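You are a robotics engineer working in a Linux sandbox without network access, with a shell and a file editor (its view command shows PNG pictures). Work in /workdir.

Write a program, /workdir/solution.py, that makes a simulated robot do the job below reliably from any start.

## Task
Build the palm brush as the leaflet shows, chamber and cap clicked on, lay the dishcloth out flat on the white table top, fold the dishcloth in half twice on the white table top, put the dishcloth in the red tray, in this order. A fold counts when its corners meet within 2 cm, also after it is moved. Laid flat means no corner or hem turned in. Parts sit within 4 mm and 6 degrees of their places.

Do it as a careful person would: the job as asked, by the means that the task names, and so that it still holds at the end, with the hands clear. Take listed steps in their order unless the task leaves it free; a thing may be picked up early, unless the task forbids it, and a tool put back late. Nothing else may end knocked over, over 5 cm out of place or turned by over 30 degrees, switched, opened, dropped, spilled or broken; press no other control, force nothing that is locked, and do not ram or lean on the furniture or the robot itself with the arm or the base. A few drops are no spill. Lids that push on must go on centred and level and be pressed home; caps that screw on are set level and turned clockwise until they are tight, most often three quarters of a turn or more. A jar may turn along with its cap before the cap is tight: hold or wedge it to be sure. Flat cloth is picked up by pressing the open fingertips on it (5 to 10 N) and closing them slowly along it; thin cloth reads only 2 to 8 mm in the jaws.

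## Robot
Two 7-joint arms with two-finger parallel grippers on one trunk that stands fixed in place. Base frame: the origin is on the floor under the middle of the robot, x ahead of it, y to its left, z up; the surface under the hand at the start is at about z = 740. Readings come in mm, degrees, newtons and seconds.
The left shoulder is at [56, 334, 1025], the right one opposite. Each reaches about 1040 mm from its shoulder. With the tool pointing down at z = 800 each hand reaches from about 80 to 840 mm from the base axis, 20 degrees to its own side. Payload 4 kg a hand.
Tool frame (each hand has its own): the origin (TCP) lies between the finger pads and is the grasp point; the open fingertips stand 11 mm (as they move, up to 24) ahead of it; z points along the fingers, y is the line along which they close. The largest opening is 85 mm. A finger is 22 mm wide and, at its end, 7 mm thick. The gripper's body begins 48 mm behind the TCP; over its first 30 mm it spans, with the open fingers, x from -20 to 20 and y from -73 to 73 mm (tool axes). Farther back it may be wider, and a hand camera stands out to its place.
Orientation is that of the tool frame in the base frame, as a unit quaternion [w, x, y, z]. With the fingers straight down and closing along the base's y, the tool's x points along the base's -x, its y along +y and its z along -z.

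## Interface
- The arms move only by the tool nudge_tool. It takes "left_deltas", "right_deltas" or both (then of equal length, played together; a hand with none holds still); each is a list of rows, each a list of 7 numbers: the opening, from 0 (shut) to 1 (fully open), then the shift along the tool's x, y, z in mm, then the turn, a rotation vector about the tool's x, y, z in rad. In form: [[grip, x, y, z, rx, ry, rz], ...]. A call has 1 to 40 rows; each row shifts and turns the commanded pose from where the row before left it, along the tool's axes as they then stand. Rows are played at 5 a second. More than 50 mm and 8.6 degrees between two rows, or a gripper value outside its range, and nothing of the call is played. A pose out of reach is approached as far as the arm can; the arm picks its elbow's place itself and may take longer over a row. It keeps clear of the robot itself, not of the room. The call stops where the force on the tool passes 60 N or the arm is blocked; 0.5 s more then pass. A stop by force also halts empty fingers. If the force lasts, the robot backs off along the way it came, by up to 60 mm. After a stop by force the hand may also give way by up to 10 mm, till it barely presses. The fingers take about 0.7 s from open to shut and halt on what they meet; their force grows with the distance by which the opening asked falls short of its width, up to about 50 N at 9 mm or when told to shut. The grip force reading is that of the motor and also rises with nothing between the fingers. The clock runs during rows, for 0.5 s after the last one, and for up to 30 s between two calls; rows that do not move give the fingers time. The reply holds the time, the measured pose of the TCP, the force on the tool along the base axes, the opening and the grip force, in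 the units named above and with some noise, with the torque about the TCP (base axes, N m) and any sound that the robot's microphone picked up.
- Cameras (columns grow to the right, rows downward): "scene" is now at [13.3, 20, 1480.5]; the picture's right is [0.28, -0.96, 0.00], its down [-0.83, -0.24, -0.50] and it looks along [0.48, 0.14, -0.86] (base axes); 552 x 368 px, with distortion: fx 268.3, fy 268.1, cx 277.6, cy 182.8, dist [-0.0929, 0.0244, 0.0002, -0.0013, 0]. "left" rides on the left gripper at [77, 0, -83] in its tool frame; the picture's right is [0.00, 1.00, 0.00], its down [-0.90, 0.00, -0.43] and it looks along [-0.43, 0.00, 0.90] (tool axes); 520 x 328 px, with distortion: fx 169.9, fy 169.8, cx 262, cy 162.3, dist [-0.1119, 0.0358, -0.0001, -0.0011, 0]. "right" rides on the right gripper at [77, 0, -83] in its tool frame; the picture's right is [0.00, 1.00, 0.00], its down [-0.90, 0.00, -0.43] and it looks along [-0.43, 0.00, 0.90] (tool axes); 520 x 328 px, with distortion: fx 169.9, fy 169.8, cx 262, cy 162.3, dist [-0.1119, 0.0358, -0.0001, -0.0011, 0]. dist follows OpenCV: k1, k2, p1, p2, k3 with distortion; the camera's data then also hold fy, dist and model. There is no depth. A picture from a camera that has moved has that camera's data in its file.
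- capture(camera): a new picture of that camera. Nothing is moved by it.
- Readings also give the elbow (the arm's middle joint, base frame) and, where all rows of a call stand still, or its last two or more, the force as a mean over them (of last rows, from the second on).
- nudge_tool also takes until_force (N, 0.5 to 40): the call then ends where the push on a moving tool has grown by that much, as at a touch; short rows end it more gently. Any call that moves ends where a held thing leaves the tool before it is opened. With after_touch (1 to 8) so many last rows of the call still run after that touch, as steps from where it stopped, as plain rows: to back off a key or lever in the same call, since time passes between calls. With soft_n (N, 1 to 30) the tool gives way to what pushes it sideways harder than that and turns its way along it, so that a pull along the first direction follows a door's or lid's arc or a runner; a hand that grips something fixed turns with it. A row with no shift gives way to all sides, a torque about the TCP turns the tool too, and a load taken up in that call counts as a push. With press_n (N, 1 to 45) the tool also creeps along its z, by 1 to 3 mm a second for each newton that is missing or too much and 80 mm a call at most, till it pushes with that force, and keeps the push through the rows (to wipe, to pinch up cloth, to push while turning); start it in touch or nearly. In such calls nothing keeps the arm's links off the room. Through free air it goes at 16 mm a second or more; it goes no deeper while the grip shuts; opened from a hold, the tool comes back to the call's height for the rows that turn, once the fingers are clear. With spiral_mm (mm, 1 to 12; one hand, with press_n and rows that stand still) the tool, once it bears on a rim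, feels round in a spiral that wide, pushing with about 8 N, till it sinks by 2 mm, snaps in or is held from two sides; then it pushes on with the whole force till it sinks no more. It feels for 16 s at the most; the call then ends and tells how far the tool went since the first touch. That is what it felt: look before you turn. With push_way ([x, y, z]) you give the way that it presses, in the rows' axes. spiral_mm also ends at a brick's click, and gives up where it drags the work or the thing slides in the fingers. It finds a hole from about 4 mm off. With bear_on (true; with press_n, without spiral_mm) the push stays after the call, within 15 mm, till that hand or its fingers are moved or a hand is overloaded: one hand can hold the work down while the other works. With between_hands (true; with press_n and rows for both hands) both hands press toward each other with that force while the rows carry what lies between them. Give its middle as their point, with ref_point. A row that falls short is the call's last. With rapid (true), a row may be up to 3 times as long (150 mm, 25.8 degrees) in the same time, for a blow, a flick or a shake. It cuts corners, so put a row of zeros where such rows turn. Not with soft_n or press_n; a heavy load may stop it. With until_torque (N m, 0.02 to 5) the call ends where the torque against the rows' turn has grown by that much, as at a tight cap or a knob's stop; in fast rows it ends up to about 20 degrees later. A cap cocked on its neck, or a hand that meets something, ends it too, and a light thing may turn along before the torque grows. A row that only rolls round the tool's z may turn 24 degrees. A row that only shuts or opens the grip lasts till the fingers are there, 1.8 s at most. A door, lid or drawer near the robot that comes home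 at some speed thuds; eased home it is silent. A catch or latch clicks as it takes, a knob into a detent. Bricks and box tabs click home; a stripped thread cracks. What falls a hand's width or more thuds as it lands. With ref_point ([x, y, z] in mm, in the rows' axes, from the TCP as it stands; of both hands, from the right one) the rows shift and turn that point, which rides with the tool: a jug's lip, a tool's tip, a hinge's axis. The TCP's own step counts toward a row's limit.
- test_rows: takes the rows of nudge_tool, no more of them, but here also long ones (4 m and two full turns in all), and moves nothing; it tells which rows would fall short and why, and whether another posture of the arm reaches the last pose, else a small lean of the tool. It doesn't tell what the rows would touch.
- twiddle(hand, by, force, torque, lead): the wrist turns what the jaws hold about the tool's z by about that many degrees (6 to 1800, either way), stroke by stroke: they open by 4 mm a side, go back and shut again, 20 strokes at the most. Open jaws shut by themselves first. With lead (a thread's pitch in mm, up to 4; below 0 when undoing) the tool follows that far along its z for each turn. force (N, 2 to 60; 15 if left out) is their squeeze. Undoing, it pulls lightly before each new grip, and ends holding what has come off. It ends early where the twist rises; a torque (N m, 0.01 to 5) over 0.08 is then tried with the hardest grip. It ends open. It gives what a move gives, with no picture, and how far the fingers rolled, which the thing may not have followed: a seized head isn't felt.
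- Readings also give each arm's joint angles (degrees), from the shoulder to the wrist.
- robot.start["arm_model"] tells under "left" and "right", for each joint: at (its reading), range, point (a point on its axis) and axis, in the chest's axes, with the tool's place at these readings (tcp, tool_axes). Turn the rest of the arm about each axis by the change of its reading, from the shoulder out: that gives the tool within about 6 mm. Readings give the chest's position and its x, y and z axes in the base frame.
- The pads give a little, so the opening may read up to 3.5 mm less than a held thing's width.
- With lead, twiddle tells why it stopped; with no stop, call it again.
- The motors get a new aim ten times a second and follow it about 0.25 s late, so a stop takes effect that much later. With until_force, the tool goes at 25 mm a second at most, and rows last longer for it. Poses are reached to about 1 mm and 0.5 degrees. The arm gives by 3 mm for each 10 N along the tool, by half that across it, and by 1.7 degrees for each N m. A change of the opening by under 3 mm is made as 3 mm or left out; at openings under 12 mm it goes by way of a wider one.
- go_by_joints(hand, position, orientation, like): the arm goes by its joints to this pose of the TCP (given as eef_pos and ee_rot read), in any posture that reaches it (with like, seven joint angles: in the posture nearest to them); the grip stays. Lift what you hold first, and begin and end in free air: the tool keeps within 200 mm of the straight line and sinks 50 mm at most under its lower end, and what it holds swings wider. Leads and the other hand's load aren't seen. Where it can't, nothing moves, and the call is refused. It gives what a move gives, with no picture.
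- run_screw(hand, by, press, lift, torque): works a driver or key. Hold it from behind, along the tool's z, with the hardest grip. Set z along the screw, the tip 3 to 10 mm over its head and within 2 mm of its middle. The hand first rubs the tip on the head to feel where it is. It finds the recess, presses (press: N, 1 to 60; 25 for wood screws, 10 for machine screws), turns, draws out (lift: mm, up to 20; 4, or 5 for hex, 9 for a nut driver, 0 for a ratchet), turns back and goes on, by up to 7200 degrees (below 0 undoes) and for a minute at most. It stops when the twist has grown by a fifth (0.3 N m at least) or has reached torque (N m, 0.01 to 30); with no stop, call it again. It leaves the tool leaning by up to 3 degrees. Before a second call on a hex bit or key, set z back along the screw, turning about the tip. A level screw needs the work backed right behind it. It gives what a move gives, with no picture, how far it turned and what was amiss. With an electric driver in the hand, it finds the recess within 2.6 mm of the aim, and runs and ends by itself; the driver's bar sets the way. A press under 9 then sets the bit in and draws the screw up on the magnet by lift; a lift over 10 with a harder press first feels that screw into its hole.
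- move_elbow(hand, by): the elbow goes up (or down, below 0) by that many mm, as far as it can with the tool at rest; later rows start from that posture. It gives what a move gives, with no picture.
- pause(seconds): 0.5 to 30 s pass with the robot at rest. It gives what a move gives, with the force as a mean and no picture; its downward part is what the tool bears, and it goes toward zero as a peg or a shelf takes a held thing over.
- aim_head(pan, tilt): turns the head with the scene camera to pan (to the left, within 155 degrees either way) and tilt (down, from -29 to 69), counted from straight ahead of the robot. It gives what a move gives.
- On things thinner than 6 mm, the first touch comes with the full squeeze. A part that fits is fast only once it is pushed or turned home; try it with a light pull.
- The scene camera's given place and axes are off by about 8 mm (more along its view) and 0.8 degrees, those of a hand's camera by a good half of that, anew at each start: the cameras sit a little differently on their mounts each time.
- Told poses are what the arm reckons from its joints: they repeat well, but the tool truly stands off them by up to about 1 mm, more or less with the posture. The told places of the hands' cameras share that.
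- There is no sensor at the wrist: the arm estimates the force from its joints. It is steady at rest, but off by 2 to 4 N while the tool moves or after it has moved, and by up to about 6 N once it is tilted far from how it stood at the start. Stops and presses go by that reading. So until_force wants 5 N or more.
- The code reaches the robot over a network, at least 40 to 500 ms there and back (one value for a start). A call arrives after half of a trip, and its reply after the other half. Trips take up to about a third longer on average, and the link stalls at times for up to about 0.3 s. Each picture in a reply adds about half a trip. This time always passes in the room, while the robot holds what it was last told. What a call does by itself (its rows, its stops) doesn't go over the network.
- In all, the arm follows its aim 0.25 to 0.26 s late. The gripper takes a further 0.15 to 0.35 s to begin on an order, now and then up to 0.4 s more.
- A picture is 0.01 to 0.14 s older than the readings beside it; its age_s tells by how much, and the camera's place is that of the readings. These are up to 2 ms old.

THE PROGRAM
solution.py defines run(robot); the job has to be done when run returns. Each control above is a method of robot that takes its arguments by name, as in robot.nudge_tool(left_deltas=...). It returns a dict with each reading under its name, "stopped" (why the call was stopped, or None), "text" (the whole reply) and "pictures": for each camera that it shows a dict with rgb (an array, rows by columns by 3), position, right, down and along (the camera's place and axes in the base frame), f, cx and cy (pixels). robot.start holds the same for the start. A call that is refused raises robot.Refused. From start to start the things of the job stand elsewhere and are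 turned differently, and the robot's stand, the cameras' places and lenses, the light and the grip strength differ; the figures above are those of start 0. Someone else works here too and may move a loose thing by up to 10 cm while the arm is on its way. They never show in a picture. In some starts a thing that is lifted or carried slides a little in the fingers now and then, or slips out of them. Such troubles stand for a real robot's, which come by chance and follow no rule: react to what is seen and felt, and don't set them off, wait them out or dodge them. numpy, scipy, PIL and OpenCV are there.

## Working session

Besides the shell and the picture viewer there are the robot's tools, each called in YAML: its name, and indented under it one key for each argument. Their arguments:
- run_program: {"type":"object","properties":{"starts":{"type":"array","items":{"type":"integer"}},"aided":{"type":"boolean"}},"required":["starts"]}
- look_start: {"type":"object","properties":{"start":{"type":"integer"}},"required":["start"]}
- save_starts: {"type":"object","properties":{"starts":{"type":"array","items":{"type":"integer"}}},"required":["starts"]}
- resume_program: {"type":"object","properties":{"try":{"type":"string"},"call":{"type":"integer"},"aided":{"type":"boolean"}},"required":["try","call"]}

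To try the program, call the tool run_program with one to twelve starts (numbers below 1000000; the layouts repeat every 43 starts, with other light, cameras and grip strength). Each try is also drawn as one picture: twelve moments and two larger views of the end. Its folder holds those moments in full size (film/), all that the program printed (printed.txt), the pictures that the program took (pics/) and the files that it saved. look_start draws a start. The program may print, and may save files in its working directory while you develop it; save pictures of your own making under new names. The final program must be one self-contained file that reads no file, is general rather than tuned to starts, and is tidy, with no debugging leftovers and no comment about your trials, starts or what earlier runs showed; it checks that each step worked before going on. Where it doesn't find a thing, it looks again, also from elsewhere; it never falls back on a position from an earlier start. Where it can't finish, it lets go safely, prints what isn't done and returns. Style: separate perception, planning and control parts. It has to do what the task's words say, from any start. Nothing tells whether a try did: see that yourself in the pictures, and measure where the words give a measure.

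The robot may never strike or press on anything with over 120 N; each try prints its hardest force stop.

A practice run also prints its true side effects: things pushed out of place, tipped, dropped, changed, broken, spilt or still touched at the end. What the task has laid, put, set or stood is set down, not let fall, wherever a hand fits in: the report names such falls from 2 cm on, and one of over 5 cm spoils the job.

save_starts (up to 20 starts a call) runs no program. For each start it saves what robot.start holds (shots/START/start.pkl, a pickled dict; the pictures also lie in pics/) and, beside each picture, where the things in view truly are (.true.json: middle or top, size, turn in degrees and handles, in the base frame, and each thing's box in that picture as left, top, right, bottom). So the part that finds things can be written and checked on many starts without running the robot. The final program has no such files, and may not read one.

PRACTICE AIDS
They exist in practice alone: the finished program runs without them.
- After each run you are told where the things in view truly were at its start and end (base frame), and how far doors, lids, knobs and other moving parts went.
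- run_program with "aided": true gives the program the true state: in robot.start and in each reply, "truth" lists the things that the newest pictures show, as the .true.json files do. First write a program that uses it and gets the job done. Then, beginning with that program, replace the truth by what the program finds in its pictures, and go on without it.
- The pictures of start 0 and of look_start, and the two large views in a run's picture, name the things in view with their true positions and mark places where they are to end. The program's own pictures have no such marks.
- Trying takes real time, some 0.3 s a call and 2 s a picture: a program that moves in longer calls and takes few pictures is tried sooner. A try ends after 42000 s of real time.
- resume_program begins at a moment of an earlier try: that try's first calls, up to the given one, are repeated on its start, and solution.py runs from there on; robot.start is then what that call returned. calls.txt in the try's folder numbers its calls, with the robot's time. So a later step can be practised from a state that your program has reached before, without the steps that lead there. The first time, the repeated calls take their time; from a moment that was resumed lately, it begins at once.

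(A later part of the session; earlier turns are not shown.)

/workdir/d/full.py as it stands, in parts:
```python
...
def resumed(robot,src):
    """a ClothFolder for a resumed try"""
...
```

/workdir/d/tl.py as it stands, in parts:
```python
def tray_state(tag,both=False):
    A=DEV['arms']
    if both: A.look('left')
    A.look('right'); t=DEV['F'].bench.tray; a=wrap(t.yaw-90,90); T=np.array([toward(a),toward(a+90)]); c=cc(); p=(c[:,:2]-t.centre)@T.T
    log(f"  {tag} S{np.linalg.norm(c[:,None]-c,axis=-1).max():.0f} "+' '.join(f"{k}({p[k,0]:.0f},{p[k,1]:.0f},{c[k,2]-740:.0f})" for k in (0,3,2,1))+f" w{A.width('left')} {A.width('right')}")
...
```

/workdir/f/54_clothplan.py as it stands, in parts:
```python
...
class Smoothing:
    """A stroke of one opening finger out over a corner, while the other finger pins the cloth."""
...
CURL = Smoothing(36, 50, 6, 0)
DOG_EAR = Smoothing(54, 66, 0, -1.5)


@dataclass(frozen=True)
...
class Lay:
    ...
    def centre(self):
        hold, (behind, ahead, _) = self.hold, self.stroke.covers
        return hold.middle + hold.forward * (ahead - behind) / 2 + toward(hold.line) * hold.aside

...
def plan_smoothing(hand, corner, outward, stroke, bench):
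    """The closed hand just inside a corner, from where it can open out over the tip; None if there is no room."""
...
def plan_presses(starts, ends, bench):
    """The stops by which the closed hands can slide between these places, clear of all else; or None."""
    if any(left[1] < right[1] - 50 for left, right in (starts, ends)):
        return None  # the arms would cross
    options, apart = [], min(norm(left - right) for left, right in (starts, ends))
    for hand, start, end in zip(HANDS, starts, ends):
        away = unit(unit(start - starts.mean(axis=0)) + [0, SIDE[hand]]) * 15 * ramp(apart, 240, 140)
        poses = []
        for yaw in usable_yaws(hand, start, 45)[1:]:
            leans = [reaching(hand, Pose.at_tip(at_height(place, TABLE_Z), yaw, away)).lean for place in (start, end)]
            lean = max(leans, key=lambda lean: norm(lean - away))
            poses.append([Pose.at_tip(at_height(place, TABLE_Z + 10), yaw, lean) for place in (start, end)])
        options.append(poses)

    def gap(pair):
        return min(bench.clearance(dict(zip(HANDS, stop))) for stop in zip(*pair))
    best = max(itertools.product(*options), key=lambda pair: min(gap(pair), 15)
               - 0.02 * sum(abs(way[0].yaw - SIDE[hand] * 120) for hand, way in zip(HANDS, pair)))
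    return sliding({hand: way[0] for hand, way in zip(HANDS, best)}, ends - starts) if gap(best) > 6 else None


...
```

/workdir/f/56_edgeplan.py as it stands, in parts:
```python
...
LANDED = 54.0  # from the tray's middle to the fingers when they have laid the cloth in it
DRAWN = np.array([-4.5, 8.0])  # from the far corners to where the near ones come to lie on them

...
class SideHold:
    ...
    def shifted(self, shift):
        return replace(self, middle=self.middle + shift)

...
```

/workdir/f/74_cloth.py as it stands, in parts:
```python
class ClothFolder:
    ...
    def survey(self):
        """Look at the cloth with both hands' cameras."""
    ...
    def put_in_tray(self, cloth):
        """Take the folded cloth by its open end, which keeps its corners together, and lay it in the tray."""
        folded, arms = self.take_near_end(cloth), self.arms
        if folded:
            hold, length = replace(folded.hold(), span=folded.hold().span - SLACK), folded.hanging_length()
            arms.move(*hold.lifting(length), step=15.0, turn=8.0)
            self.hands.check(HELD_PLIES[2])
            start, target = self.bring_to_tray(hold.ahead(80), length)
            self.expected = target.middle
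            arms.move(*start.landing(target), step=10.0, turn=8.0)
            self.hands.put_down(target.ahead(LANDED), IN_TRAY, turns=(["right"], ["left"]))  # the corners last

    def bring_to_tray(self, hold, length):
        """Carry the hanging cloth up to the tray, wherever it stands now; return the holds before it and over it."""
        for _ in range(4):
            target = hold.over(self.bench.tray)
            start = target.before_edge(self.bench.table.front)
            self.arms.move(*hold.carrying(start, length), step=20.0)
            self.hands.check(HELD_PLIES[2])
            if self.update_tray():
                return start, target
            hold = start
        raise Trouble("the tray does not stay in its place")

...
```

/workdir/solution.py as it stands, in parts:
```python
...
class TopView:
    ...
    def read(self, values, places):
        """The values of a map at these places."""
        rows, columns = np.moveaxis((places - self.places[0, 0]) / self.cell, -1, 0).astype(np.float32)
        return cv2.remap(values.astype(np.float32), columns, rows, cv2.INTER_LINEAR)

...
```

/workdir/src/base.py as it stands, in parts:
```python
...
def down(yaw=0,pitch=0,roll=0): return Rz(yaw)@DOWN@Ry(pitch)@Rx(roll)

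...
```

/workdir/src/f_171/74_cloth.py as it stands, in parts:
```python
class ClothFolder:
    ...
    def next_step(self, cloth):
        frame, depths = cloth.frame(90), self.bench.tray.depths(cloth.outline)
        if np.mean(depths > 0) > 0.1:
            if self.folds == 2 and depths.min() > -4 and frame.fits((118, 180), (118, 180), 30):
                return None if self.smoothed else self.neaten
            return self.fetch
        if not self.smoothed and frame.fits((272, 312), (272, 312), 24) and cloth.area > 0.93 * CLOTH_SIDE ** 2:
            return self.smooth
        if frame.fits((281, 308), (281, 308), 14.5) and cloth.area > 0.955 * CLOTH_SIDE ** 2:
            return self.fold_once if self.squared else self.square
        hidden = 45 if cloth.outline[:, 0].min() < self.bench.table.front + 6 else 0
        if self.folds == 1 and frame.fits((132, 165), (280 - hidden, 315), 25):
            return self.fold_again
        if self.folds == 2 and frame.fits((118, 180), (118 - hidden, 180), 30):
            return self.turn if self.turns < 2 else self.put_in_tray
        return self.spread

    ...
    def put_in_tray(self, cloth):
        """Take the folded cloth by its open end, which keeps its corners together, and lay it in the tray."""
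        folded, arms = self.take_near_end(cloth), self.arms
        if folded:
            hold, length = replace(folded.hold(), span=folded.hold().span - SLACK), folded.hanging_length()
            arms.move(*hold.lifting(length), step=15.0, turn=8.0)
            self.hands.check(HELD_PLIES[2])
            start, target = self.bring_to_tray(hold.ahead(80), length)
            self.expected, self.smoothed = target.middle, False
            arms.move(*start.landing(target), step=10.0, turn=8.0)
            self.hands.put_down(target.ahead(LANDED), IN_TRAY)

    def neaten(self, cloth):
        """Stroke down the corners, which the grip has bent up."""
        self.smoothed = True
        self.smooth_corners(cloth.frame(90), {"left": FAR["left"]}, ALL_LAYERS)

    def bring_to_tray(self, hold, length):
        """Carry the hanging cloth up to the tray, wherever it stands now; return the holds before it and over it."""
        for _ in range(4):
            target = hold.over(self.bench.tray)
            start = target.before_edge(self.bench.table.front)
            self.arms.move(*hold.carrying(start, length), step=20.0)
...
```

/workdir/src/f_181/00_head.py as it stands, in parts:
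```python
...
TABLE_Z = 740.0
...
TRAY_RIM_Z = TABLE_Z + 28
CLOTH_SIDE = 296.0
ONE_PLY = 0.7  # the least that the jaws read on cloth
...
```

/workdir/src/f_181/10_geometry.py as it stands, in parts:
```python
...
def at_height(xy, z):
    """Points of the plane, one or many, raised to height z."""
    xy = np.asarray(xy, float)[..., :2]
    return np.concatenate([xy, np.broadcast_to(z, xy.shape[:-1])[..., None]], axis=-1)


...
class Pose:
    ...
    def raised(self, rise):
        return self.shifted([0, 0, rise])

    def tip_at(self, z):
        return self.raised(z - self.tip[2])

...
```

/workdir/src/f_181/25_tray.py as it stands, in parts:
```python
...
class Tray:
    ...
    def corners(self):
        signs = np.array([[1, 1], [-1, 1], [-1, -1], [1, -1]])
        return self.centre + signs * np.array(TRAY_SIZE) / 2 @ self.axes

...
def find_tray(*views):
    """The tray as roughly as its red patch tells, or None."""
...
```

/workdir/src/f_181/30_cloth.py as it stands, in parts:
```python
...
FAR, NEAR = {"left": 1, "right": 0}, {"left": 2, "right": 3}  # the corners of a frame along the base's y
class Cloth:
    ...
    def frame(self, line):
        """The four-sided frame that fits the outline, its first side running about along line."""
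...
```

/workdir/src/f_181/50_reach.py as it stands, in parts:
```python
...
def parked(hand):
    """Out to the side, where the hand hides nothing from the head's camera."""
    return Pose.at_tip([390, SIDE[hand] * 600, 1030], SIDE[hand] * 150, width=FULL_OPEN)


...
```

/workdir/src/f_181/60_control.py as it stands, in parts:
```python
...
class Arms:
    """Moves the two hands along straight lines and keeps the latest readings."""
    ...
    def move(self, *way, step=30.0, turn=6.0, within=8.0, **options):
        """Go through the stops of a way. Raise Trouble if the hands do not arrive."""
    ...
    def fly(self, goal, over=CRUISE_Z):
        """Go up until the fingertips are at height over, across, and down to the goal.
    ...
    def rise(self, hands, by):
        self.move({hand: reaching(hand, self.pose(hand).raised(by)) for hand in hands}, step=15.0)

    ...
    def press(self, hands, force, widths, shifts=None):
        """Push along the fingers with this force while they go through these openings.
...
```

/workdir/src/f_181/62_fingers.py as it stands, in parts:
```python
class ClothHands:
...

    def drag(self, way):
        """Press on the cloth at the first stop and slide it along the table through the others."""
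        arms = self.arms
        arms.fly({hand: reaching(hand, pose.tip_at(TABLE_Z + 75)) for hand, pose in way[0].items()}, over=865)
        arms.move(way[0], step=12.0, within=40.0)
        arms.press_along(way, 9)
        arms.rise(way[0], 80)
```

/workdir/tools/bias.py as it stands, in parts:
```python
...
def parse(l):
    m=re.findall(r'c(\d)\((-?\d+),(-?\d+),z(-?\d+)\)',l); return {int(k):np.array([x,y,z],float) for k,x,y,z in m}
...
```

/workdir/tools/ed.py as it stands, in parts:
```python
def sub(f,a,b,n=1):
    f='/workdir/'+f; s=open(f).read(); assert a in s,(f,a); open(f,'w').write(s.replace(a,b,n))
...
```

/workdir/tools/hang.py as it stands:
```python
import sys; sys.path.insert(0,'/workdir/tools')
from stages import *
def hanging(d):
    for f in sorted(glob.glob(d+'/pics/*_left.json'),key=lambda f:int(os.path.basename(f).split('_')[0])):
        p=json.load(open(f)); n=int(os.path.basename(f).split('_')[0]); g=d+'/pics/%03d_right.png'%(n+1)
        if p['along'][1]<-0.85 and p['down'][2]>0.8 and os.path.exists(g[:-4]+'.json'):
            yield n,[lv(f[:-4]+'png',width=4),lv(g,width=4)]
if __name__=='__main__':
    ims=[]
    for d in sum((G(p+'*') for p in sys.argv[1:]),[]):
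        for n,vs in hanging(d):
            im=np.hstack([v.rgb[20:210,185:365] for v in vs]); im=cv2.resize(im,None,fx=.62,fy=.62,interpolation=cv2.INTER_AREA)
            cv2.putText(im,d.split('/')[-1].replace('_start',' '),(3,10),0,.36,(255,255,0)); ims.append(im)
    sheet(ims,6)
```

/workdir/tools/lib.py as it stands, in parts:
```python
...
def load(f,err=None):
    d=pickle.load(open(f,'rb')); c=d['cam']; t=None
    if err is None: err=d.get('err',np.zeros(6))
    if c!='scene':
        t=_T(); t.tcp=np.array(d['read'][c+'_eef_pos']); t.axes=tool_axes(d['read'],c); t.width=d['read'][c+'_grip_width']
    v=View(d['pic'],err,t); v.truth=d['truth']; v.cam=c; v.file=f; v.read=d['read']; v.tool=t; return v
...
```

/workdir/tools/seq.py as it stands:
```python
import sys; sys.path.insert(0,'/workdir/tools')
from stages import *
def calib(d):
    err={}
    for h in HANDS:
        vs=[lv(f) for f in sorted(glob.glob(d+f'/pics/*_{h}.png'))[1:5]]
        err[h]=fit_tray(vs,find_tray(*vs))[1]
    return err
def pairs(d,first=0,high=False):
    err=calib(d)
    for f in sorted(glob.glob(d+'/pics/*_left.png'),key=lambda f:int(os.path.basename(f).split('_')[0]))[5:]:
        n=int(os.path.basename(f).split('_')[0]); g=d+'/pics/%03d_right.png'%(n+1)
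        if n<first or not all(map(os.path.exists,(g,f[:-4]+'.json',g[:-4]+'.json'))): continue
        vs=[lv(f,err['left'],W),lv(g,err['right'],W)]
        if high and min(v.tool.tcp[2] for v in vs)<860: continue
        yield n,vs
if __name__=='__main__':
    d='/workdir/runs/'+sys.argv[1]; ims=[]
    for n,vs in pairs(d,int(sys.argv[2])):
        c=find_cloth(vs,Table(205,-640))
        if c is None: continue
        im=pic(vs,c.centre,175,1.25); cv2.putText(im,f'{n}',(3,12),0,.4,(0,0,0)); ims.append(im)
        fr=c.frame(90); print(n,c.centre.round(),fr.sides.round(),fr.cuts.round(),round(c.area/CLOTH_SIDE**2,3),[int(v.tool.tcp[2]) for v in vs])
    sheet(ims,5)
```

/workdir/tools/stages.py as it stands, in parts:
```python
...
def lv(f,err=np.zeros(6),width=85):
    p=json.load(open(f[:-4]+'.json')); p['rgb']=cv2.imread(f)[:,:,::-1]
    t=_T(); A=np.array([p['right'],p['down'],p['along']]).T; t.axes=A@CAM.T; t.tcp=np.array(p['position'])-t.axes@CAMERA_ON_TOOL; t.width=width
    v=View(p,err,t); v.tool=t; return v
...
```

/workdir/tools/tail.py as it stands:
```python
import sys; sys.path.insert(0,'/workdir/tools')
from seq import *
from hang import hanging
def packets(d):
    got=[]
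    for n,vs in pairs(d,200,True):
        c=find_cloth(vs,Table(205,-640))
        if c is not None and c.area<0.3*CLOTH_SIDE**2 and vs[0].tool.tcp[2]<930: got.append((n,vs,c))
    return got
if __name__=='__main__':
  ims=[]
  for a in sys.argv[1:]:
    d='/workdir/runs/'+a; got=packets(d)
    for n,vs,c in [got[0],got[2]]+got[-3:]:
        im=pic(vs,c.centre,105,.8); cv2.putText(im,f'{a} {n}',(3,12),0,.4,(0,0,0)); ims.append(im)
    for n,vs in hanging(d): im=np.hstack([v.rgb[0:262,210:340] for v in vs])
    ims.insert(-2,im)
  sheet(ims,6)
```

```bash
cd /workdir && python tools/bench.py 182_start1076 660 150 394 91 -92 559 -16 && python - <<'P'
import sys; sys.path.insert(0,'tools')
from ed import *
sub('f/54_clothplan.py',"DOG_EAR = Smoothing(54, 66, 0, -1.5)\n","DOG_EAR = Smoothing(54, 66, 0, -1.5)\nSKIM = Smoothing(46, 0, 32, 0)\n")
sub('f/62_fingers.py',"    def drag(self, way):",'''    def pat(self, hand, pose, shift):
        """Skim out over a corner without bearing on the cloth, which would drag it, then press the corner down."""
        self.arms.fly({hand: pose.raised(40)}, over=865)
        self.arms.move({hand: pose}, {hand: pose.shifted(at_height(shift, 0.0))}, step=7.0)
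        self.arms.press([hand], 8, [0] * 7)
        self.arms.rise([hand], 40)

    def drag(self, way):''')
sub('f/74_cloth.py',"""                return None
            return self.fetch""","""                return None if self.smoothed else self.neaten
            return self.fetch""")
sub('f/74_cloth.py',"            self.expected = target.middle\n","            self.expected, self.smoothed = target.middle, False\n")
sub('f/74_cloth.py',"    def bring_to_tray",'''    def neaten(self, cloth):
        """Lay down any of the corners that stands up."""
        self.smoothed, frame = True, cloth.frame(90)
        outward = frame.outward(FAR["left"])
        pose = plan_smoothing("left", frame.corners[FAR["left"]], outward, SKIM, self.bench)
        if pose:
            self.arms.fly({"right": parked("right")})
            self.hands.pat("left", pose.tip_at(FOLDED_TOP_Z + 2), outward * SKIM.pull)

    def bring_to_tray''')
sub('f/00_head.py',"CLOTH_SIDE = ","FOLDED_TOP_Z = TABLE_Z + 11  # of the cloth in the tray\nCLOTH_SIDE = ")
sub('f/56_edgeplan.py',"np.array([-4.5, 8.0])","np.array([-4.5, 11.0])")
P
cat > d/np.py <<'P'
_pr=Arms.press
def _press(s,*a,**k):
    tray_state(f"skimmed tip {s.pose('left').tip}"); _pr(s,*a,**k); tray_state(f"pressed tip {s.pose('left').tip}")
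Arms.press=_press
def run(robot):
    F=resumed(robot,182); F.folds,F.turns,F.smoothed=2,2,False
    for _ in range(2):
        c=F.survey(); tray_state('before'); F.neaten(c)
    c=F.survey(); tray_state('after')
P
./mk cloth full stat tl np
```

```text
164 Table(front=260.4172131060556, right=-549.643940397844)
```

resume_program:
  try: "182_start1076"
  call: 338
  aided: true

```text
start 1076: the program ran to its end; ended at 755 s after 27 calls; force stops 0; side effects: none; picture: runs/183_start1076/film.png
truly, at the start (base frame, mm): drip dish middle [559.0, -16.0, 756.0], turned -88.0 degrees; drain grid middle [545.0, 207.0, 748.0], turned 4.0 degrees; bristle head middle [620.0, 84.0, 758.0], turned 73.0 degrees; soap chamber middle [722.0, 43.0, 759.0], turned 9.0 degrees; push cap middle [693.0, -68.0, 750.0], turned 112.0 degrees; dishcloth middle [589.0, -221.0, 760.0], its own corners [[546.0, -189.0, 741.0], [561.0, -283.0, 741.0], [709.0, -300.0, 741.0], [679.0, -110.0, 745.0]], 33% lying open; white table top top [660.0, 150.0, 740.0], turned 90.0 degrees; set tray top [394.0, 91.0, 744.0], turned -92.0 degrees; red tray middle [394.0, 91.0, 754.0], turned -92.0 degrees; rose soap middle [420.0, 315.0, 749.0], turned -95.0 degrees; sandal soap middle [505.0, 315.0, 749.0], turned -81.0 degrees; sampler box right side middle [472.0, 414.0, 741.0], turned to -0.0 degrees (shut 90.0, open 0.0); sampler box right front ear middle [382.0, 414.0, 741.0], turned to -0.0 degrees (shut 90.0, open 0.0); sampler box right back ear middle [561.0, 414.0, 741.0], turned to 0.0 degrees (shut 90.0, open 0.0); brush leaflet middle [888.0, -51.0, 873.0], turned -85.0 degrees
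truly, at the end (base frame, mm): drip dish middle [559.0, -16.0, 756.0], turned -88.0 degrees; drain grid middle [559.0, -16.0, 756.0], turned -49.0 degrees; bristle head middle [559.0, -16.0, 782.0], turned 62.0 degrees; soap chamber middle [559.0, -16.0, 812.0], turned -4.0 degrees; push cap middle [559.0, -16.0, 835.0], turned 120.0 degrees; dishcloth middle [395.0, 93.0, 748.0], its own corners [[462.0, 167.0, 748.0], [457.0, 160.0, 760.0], [464.0, 162.0, 745.0], [467.0, 161.0, 746.0]], 26% lying open; white table top top [660.0, 150.0, 740.0], turned 90.0 degrees; set tray top [394.0, 91.0, 744.0], turned -92.0 degrees; rose soap middle [420.0, 315.0, 749.0], turned -95.0 degrees; sandal soap middle [505.0, 315.0, 749.0], turned -81.0 degrees; red tray middle [394.0, 91.0, 754.0], turned -92.0 degrees; sampler box right front ear middle [382.0, 414.0, 741.0], turned to -0.0 degrees (shut 90.0, open 0.0); sampler box right side middle [472.0, 414.0, 741.0], turned to -0.0 degrees (shut 90.0, open 0.0); sampler box right back ear middle [561.0, 414.0, 741.0], turned to 0.0 degrees (shut 90.0, open 0.0); sampler box front wall middle [383.0, 520.0, 741.0], turned to -0.0 degrees (shut 90.0, open 0.0); sampler box wall top middle [355.0, 520.0, 741.0], turned to -0.0 degrees (shut 90.0, open 0.0)
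truly, parts that move: sampler box right side turns from 90 (shut) to 0 (open) degrees: -0 at the start, -0 to -0 on the way, -0 at the end; sampler box right front ear turns from 90 (shut) to 0 (open) degrees: -0 at the start, -0 to -0 on the way, -0 at the end; sampler box right back ear turns from 90 (shut) to 0 (open) degrees: 0 at the start, 0 to 0 on the way, 0 at the end; sampler box left front ear turns from 90 (shut) to 0 (open) degrees: -0 at the start, -0 to -0 on the way, -0 at the end; sampler box front wall turns from 90 (shut) to 0 (open) degrees: -0 at the start, -0 to -0 on the way, -0 at the end; sampler box left side turns from 90 (shut) to 0 (open) degrees: -0 at the start, -0 to -0 on the way, -0 at the end; sampler box wall top turns from 90 (shut) to 0 (open) degrees: -0 at the start, -0 to -0 on the way, -0 at the end; sampler box inner wall turns from 90 (shut) to 0 (open) degrees: -0 at the start, -0 to -0 on the way, -0 at the end
```

```bash
cd /workdir; cut -c1-170 runs/183_*/log.txt
```

```text
716 c5 v4   before S23 0(64,78,8) 3(70,72,6) 2(67,73,5) 1(53,62,17) w0.0 0.0
727 c9 v5   skimmed tip [454.8 153.6 752.6] S11 0(65,78,8) 3(70,72,6) 2(67,73,5) 1(63,75,15) w0.0 85.1
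729 c11 v6   pressed tip [455.3 153.1 748.6] S8 0(65,78,6) 3(71,73,5) 2(67,73,4) 1(64,75,8) w0.0 85.1
735 c16 v9   before S17 0(65,78,8) 3(71,73,6) 2(67,73,5) 1(61,71,20) w0.0 0.0
746 c20 v10   skimmed tip [454.9 154.4 753.2] S12 0(65,78,8) 3(71,73,6) 2(67,73,5) 1(63,74,15) w0.0 85.1
748 c22 v11   pressed tip [455.4 153.9 748.5] S7 0(66,77,6) 3(71,72,5) 2(68,73,4) 1(64,74,7) w0.0 85.1
754 c27 v14   after S17 0(65,78,8) 3(71,73,6) 2(67,73,5) 1(61,71,20) w0.0 0.0
```

```bash
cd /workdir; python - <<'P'
import sys; sys.path.insert(0,'/workdir/tools')
from seq import *
d='/workdir/runs/182_start1075'
for f in sorted(glob.glob(d+'/pics/*_scene.png')):
    try: t=find_tray(lv(f))
    except Exception as e: continue
    print(os.path.basename(f)[:3],t and t.centre.round(),end=' ')
print()
for n,vs in pairs(d,100):
    t=find_tray(*vs)
    if t: print(n,t.centre.round(),end=' ')
print()
last=None
for f in sorted(glob.glob('/workdir/runs/175_start1057/v*.pkl')):
    t=pickle.load(open(f,'rb'))['truth'].get('red tray')
    if t and t['centre']!=last: last=t['centre']; print(os.path.basename(f),last)
P
python tools/tail.py 182_start1073 182_start1080; grep "v7[0-9]\|v6[0-9]\|v5[0-9]" runs/175_start1057/log.txt | grep -v "  take\|  draw" | sed 's/SEEN.*\]//' | cut -c1-80 | head -20
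```

```text
000 [404. 119.] 004 [405. 118.] 016 [405. 118.] 017 [405. 118.] 030 [405. 119.] 031 [404. 118.] 057 [405. 118.] 080 [405. 119.] 114 [405. 119.] 158 [405. 119.] 163 [405. 119.] 
316 [423. 104.] 319 [424. 103.] 335 [414. 106.] 
v002_left.pkl [336.0, 57.0, 754.0]
v043_left.pkl [335.0, 61.0, 754.0]
412 c226 v50  fold_again
412 c226 v50   slide [[1, -73], [0, -57]] over [-65. -78.]
429 c233 v52  fold_again
429 c233 v52   slide [[-93, 0], [-96, 0]] over [-72. -77.]
444 c240 v54  fold_again
446 c241 v54   by joints m r [-51,16,-36,124,13,44,96]>[-28,12,-8,125,3,43,108]
462 c251 v57   faces w2.4 f45 w2.4 f27 like 0.96 over [20. 22.] pulled [-7.  6.]
466 c253 v58   shift seen [-5  6] true [-2.  8.]
491 c262 v58   by joints g l [1,77,-98,85,-108,-54,-38]>[-43,17,-4,88,1,76,68]
498 c264 v58   by joints m l [41,51,-28,60,22,74,23]>[54,48,0,62,0,71,37]
498 c266 v60  turn
517 c273 v62  turn
536 c280 v64  put_in_tray
536 c280 v64   slide [[-117, 0], [-108, 0]] over [-99. -86.]
551 c287 v66  put_in_tray
553 c288 v66   by joints m l [58,37,-15,84,10,60,15]>[58,37,-15,84,10,60,15]
564 c296 v69   faces w4.3 f31 w4.3 f45 like 0.85 over [19. 22.] pulled [ -2. -10
574 c300 v71   tray n2 err [ 5. -4.] -1
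```

View /workdir/v/a.png

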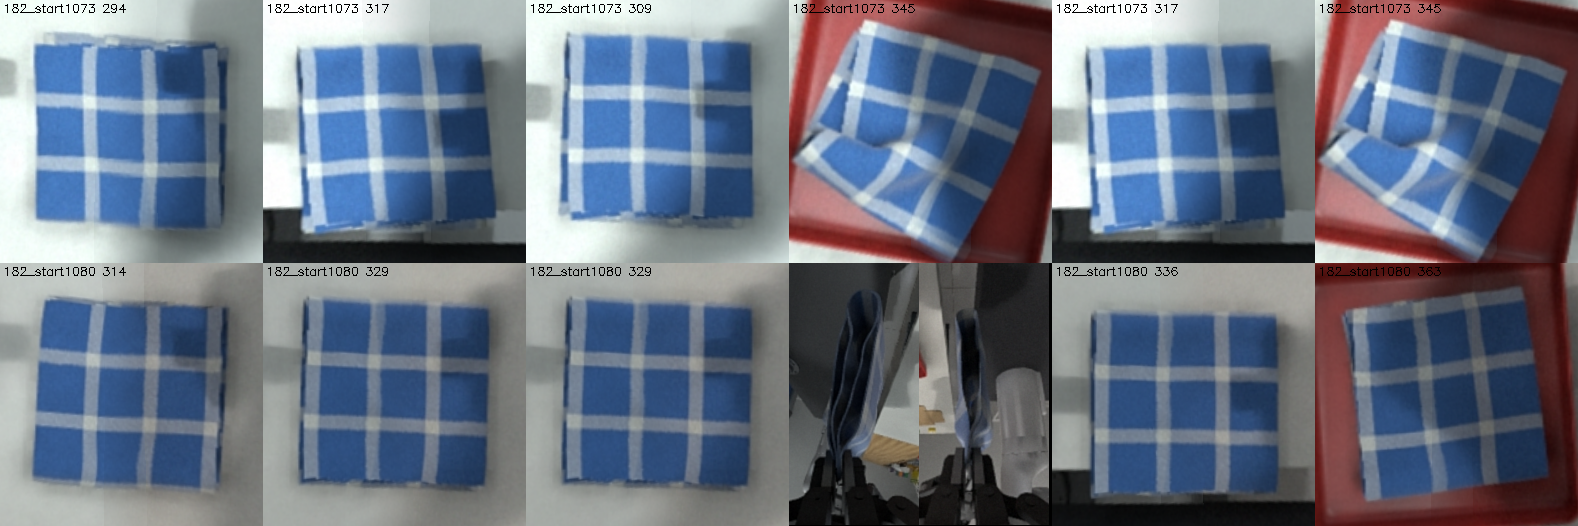

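```bash
cd /workdir && cat mk && ./mk && wc -l solution.py && awk 'length>120' solution.py | wc -l && grep -n "open(\|truth\|imwrite\|np.save\|pickle\|import " solution.py | head -40; ls f d tools src | head -120
```

```text
#!/bin/bash
cd /workdir
python - "$@" <<'P'
import sys,glob
s='\n\n'.join(open(f).read().rstrip('\n')+'\n' for f in sorted(glob.glob('f/*.py')))
if len(sys.argv)>1: s+='\n\n'+open('d/common.py').read()+''.join('\n'+open('d/'+n+'.py').read() for n in sys.argv[1:])
open('solution.py','w').write(s); compile(s,'solution.py','exec')
P
2475 solution.py
0
7:import itertools
8:import math
9:from contextlib import suppress
10:from dataclasses import dataclass, field, replace
11:from functools import cached_property, partial
13:import cv2
14:import numpy as np
15:from scipy.ndimage import gaussian_filter1d
16:from scipy.optimize import least_squares
17:from scipy.spatial import cKDTree
18:from scipy.spatial.transform import Rotation
d:
brush.py
ck.py
cl.py
cloth.py
common.py
eg.py
fl.py
flat.py
flipx.py
full.py
fv.py
gp.py
gq.py
gr.py
ib.py
inj.py
ir.py
ld.py
mf.py
np.py
pat.py
post.py
probe.py
rb.py
rf.py
rl.py
rm.py
so.py
stat.py
survey.py
t1.py
t2.py
t3.py
t4.py
t5.py
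t6.py
tl.py
v.py
v_brush.py

f:
00_head.py
10_geometry.py
20_view.py
25_tray.py
27_parts.py
30_cloth.py
50_reach.py
52_brushplan.py
54_clothplan.py
56_edgeplan.py
60_control.py
62_fingers.py
70_job.py
72_brush.py
74_cloth.py
80_run.py

src:
base.py
exp1.py
exp10.py
exp11.py
exp12.py
exp13.py
exp14.py
exp15.py
exp16.py
exp17.py
exp18.py
exp19.py
exp2.py
exp20.py
exp21.py
exp22.py
exp23.py
exp24.py
exp25.py
exp26.py
exp27.py
exp28.py
exp29.py
exp3.py
exp30.py
exp31.py
exp32.py
exp33.py
exp34.py
exp35.py
exp36.py
exp37.py
exp38.py
exp39.py
exp4.py
exp40.py
exp5.py
exp6.py
exp7.py
exp8.py
exp9.py
f_137
f_143
f_159
f_160
f_167
f_170
f_171
f_181
f_old
solution_167.py
solution_170.py
solution_181.py

tools:
armcheck.py
bench.py
bias.py
cl1.py
cl2.py
```

```bash
cd /workdir; cat tools/spread.py
```

```text
import sys,numpy as np
# lines: start trayyaw then 12 numbers
for l in sys.stdin:
    v=[float(x) for x in l.split()]
    if not v: continue
    a=np.radians(v[1]+90); T=np.array([[np.cos(a),np.sin(a)],[-np.sin(a),np.cos(a)]]); c=np.array(v[2:]).reshape(4,3)
    print(int(v[0]),round(np.linalg.norm(c[:,None]-c,axis=-1).max(),1),'top-bottom',(T@(c[c[:,2].argmax()]-c[c[:,2].argmin()])[:2]).round())
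```

```bash
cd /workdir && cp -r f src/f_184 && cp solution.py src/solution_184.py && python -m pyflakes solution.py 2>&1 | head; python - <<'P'
import re,ast,collections
s=open('/workdir/solution.py').read()
t=ast.parse(s)
names=set()
for n in ast.walk(t):
    if isinstance(n,(ast.FunctionDef,ast.ClassDef)): names.add(n.name)
for n in t.body:
    if isinstance(n,ast.Assign):
        for x in ast.walk(n.targets[0]):
            if isinstance(x,ast.Name): names.add(x.id)
for k in sorted(names):
    if len(re.findall(r'\b'+k+r'\b',s))<2: print('unused',k)
P
```

```text
python3.13: No module named pyflakes
```

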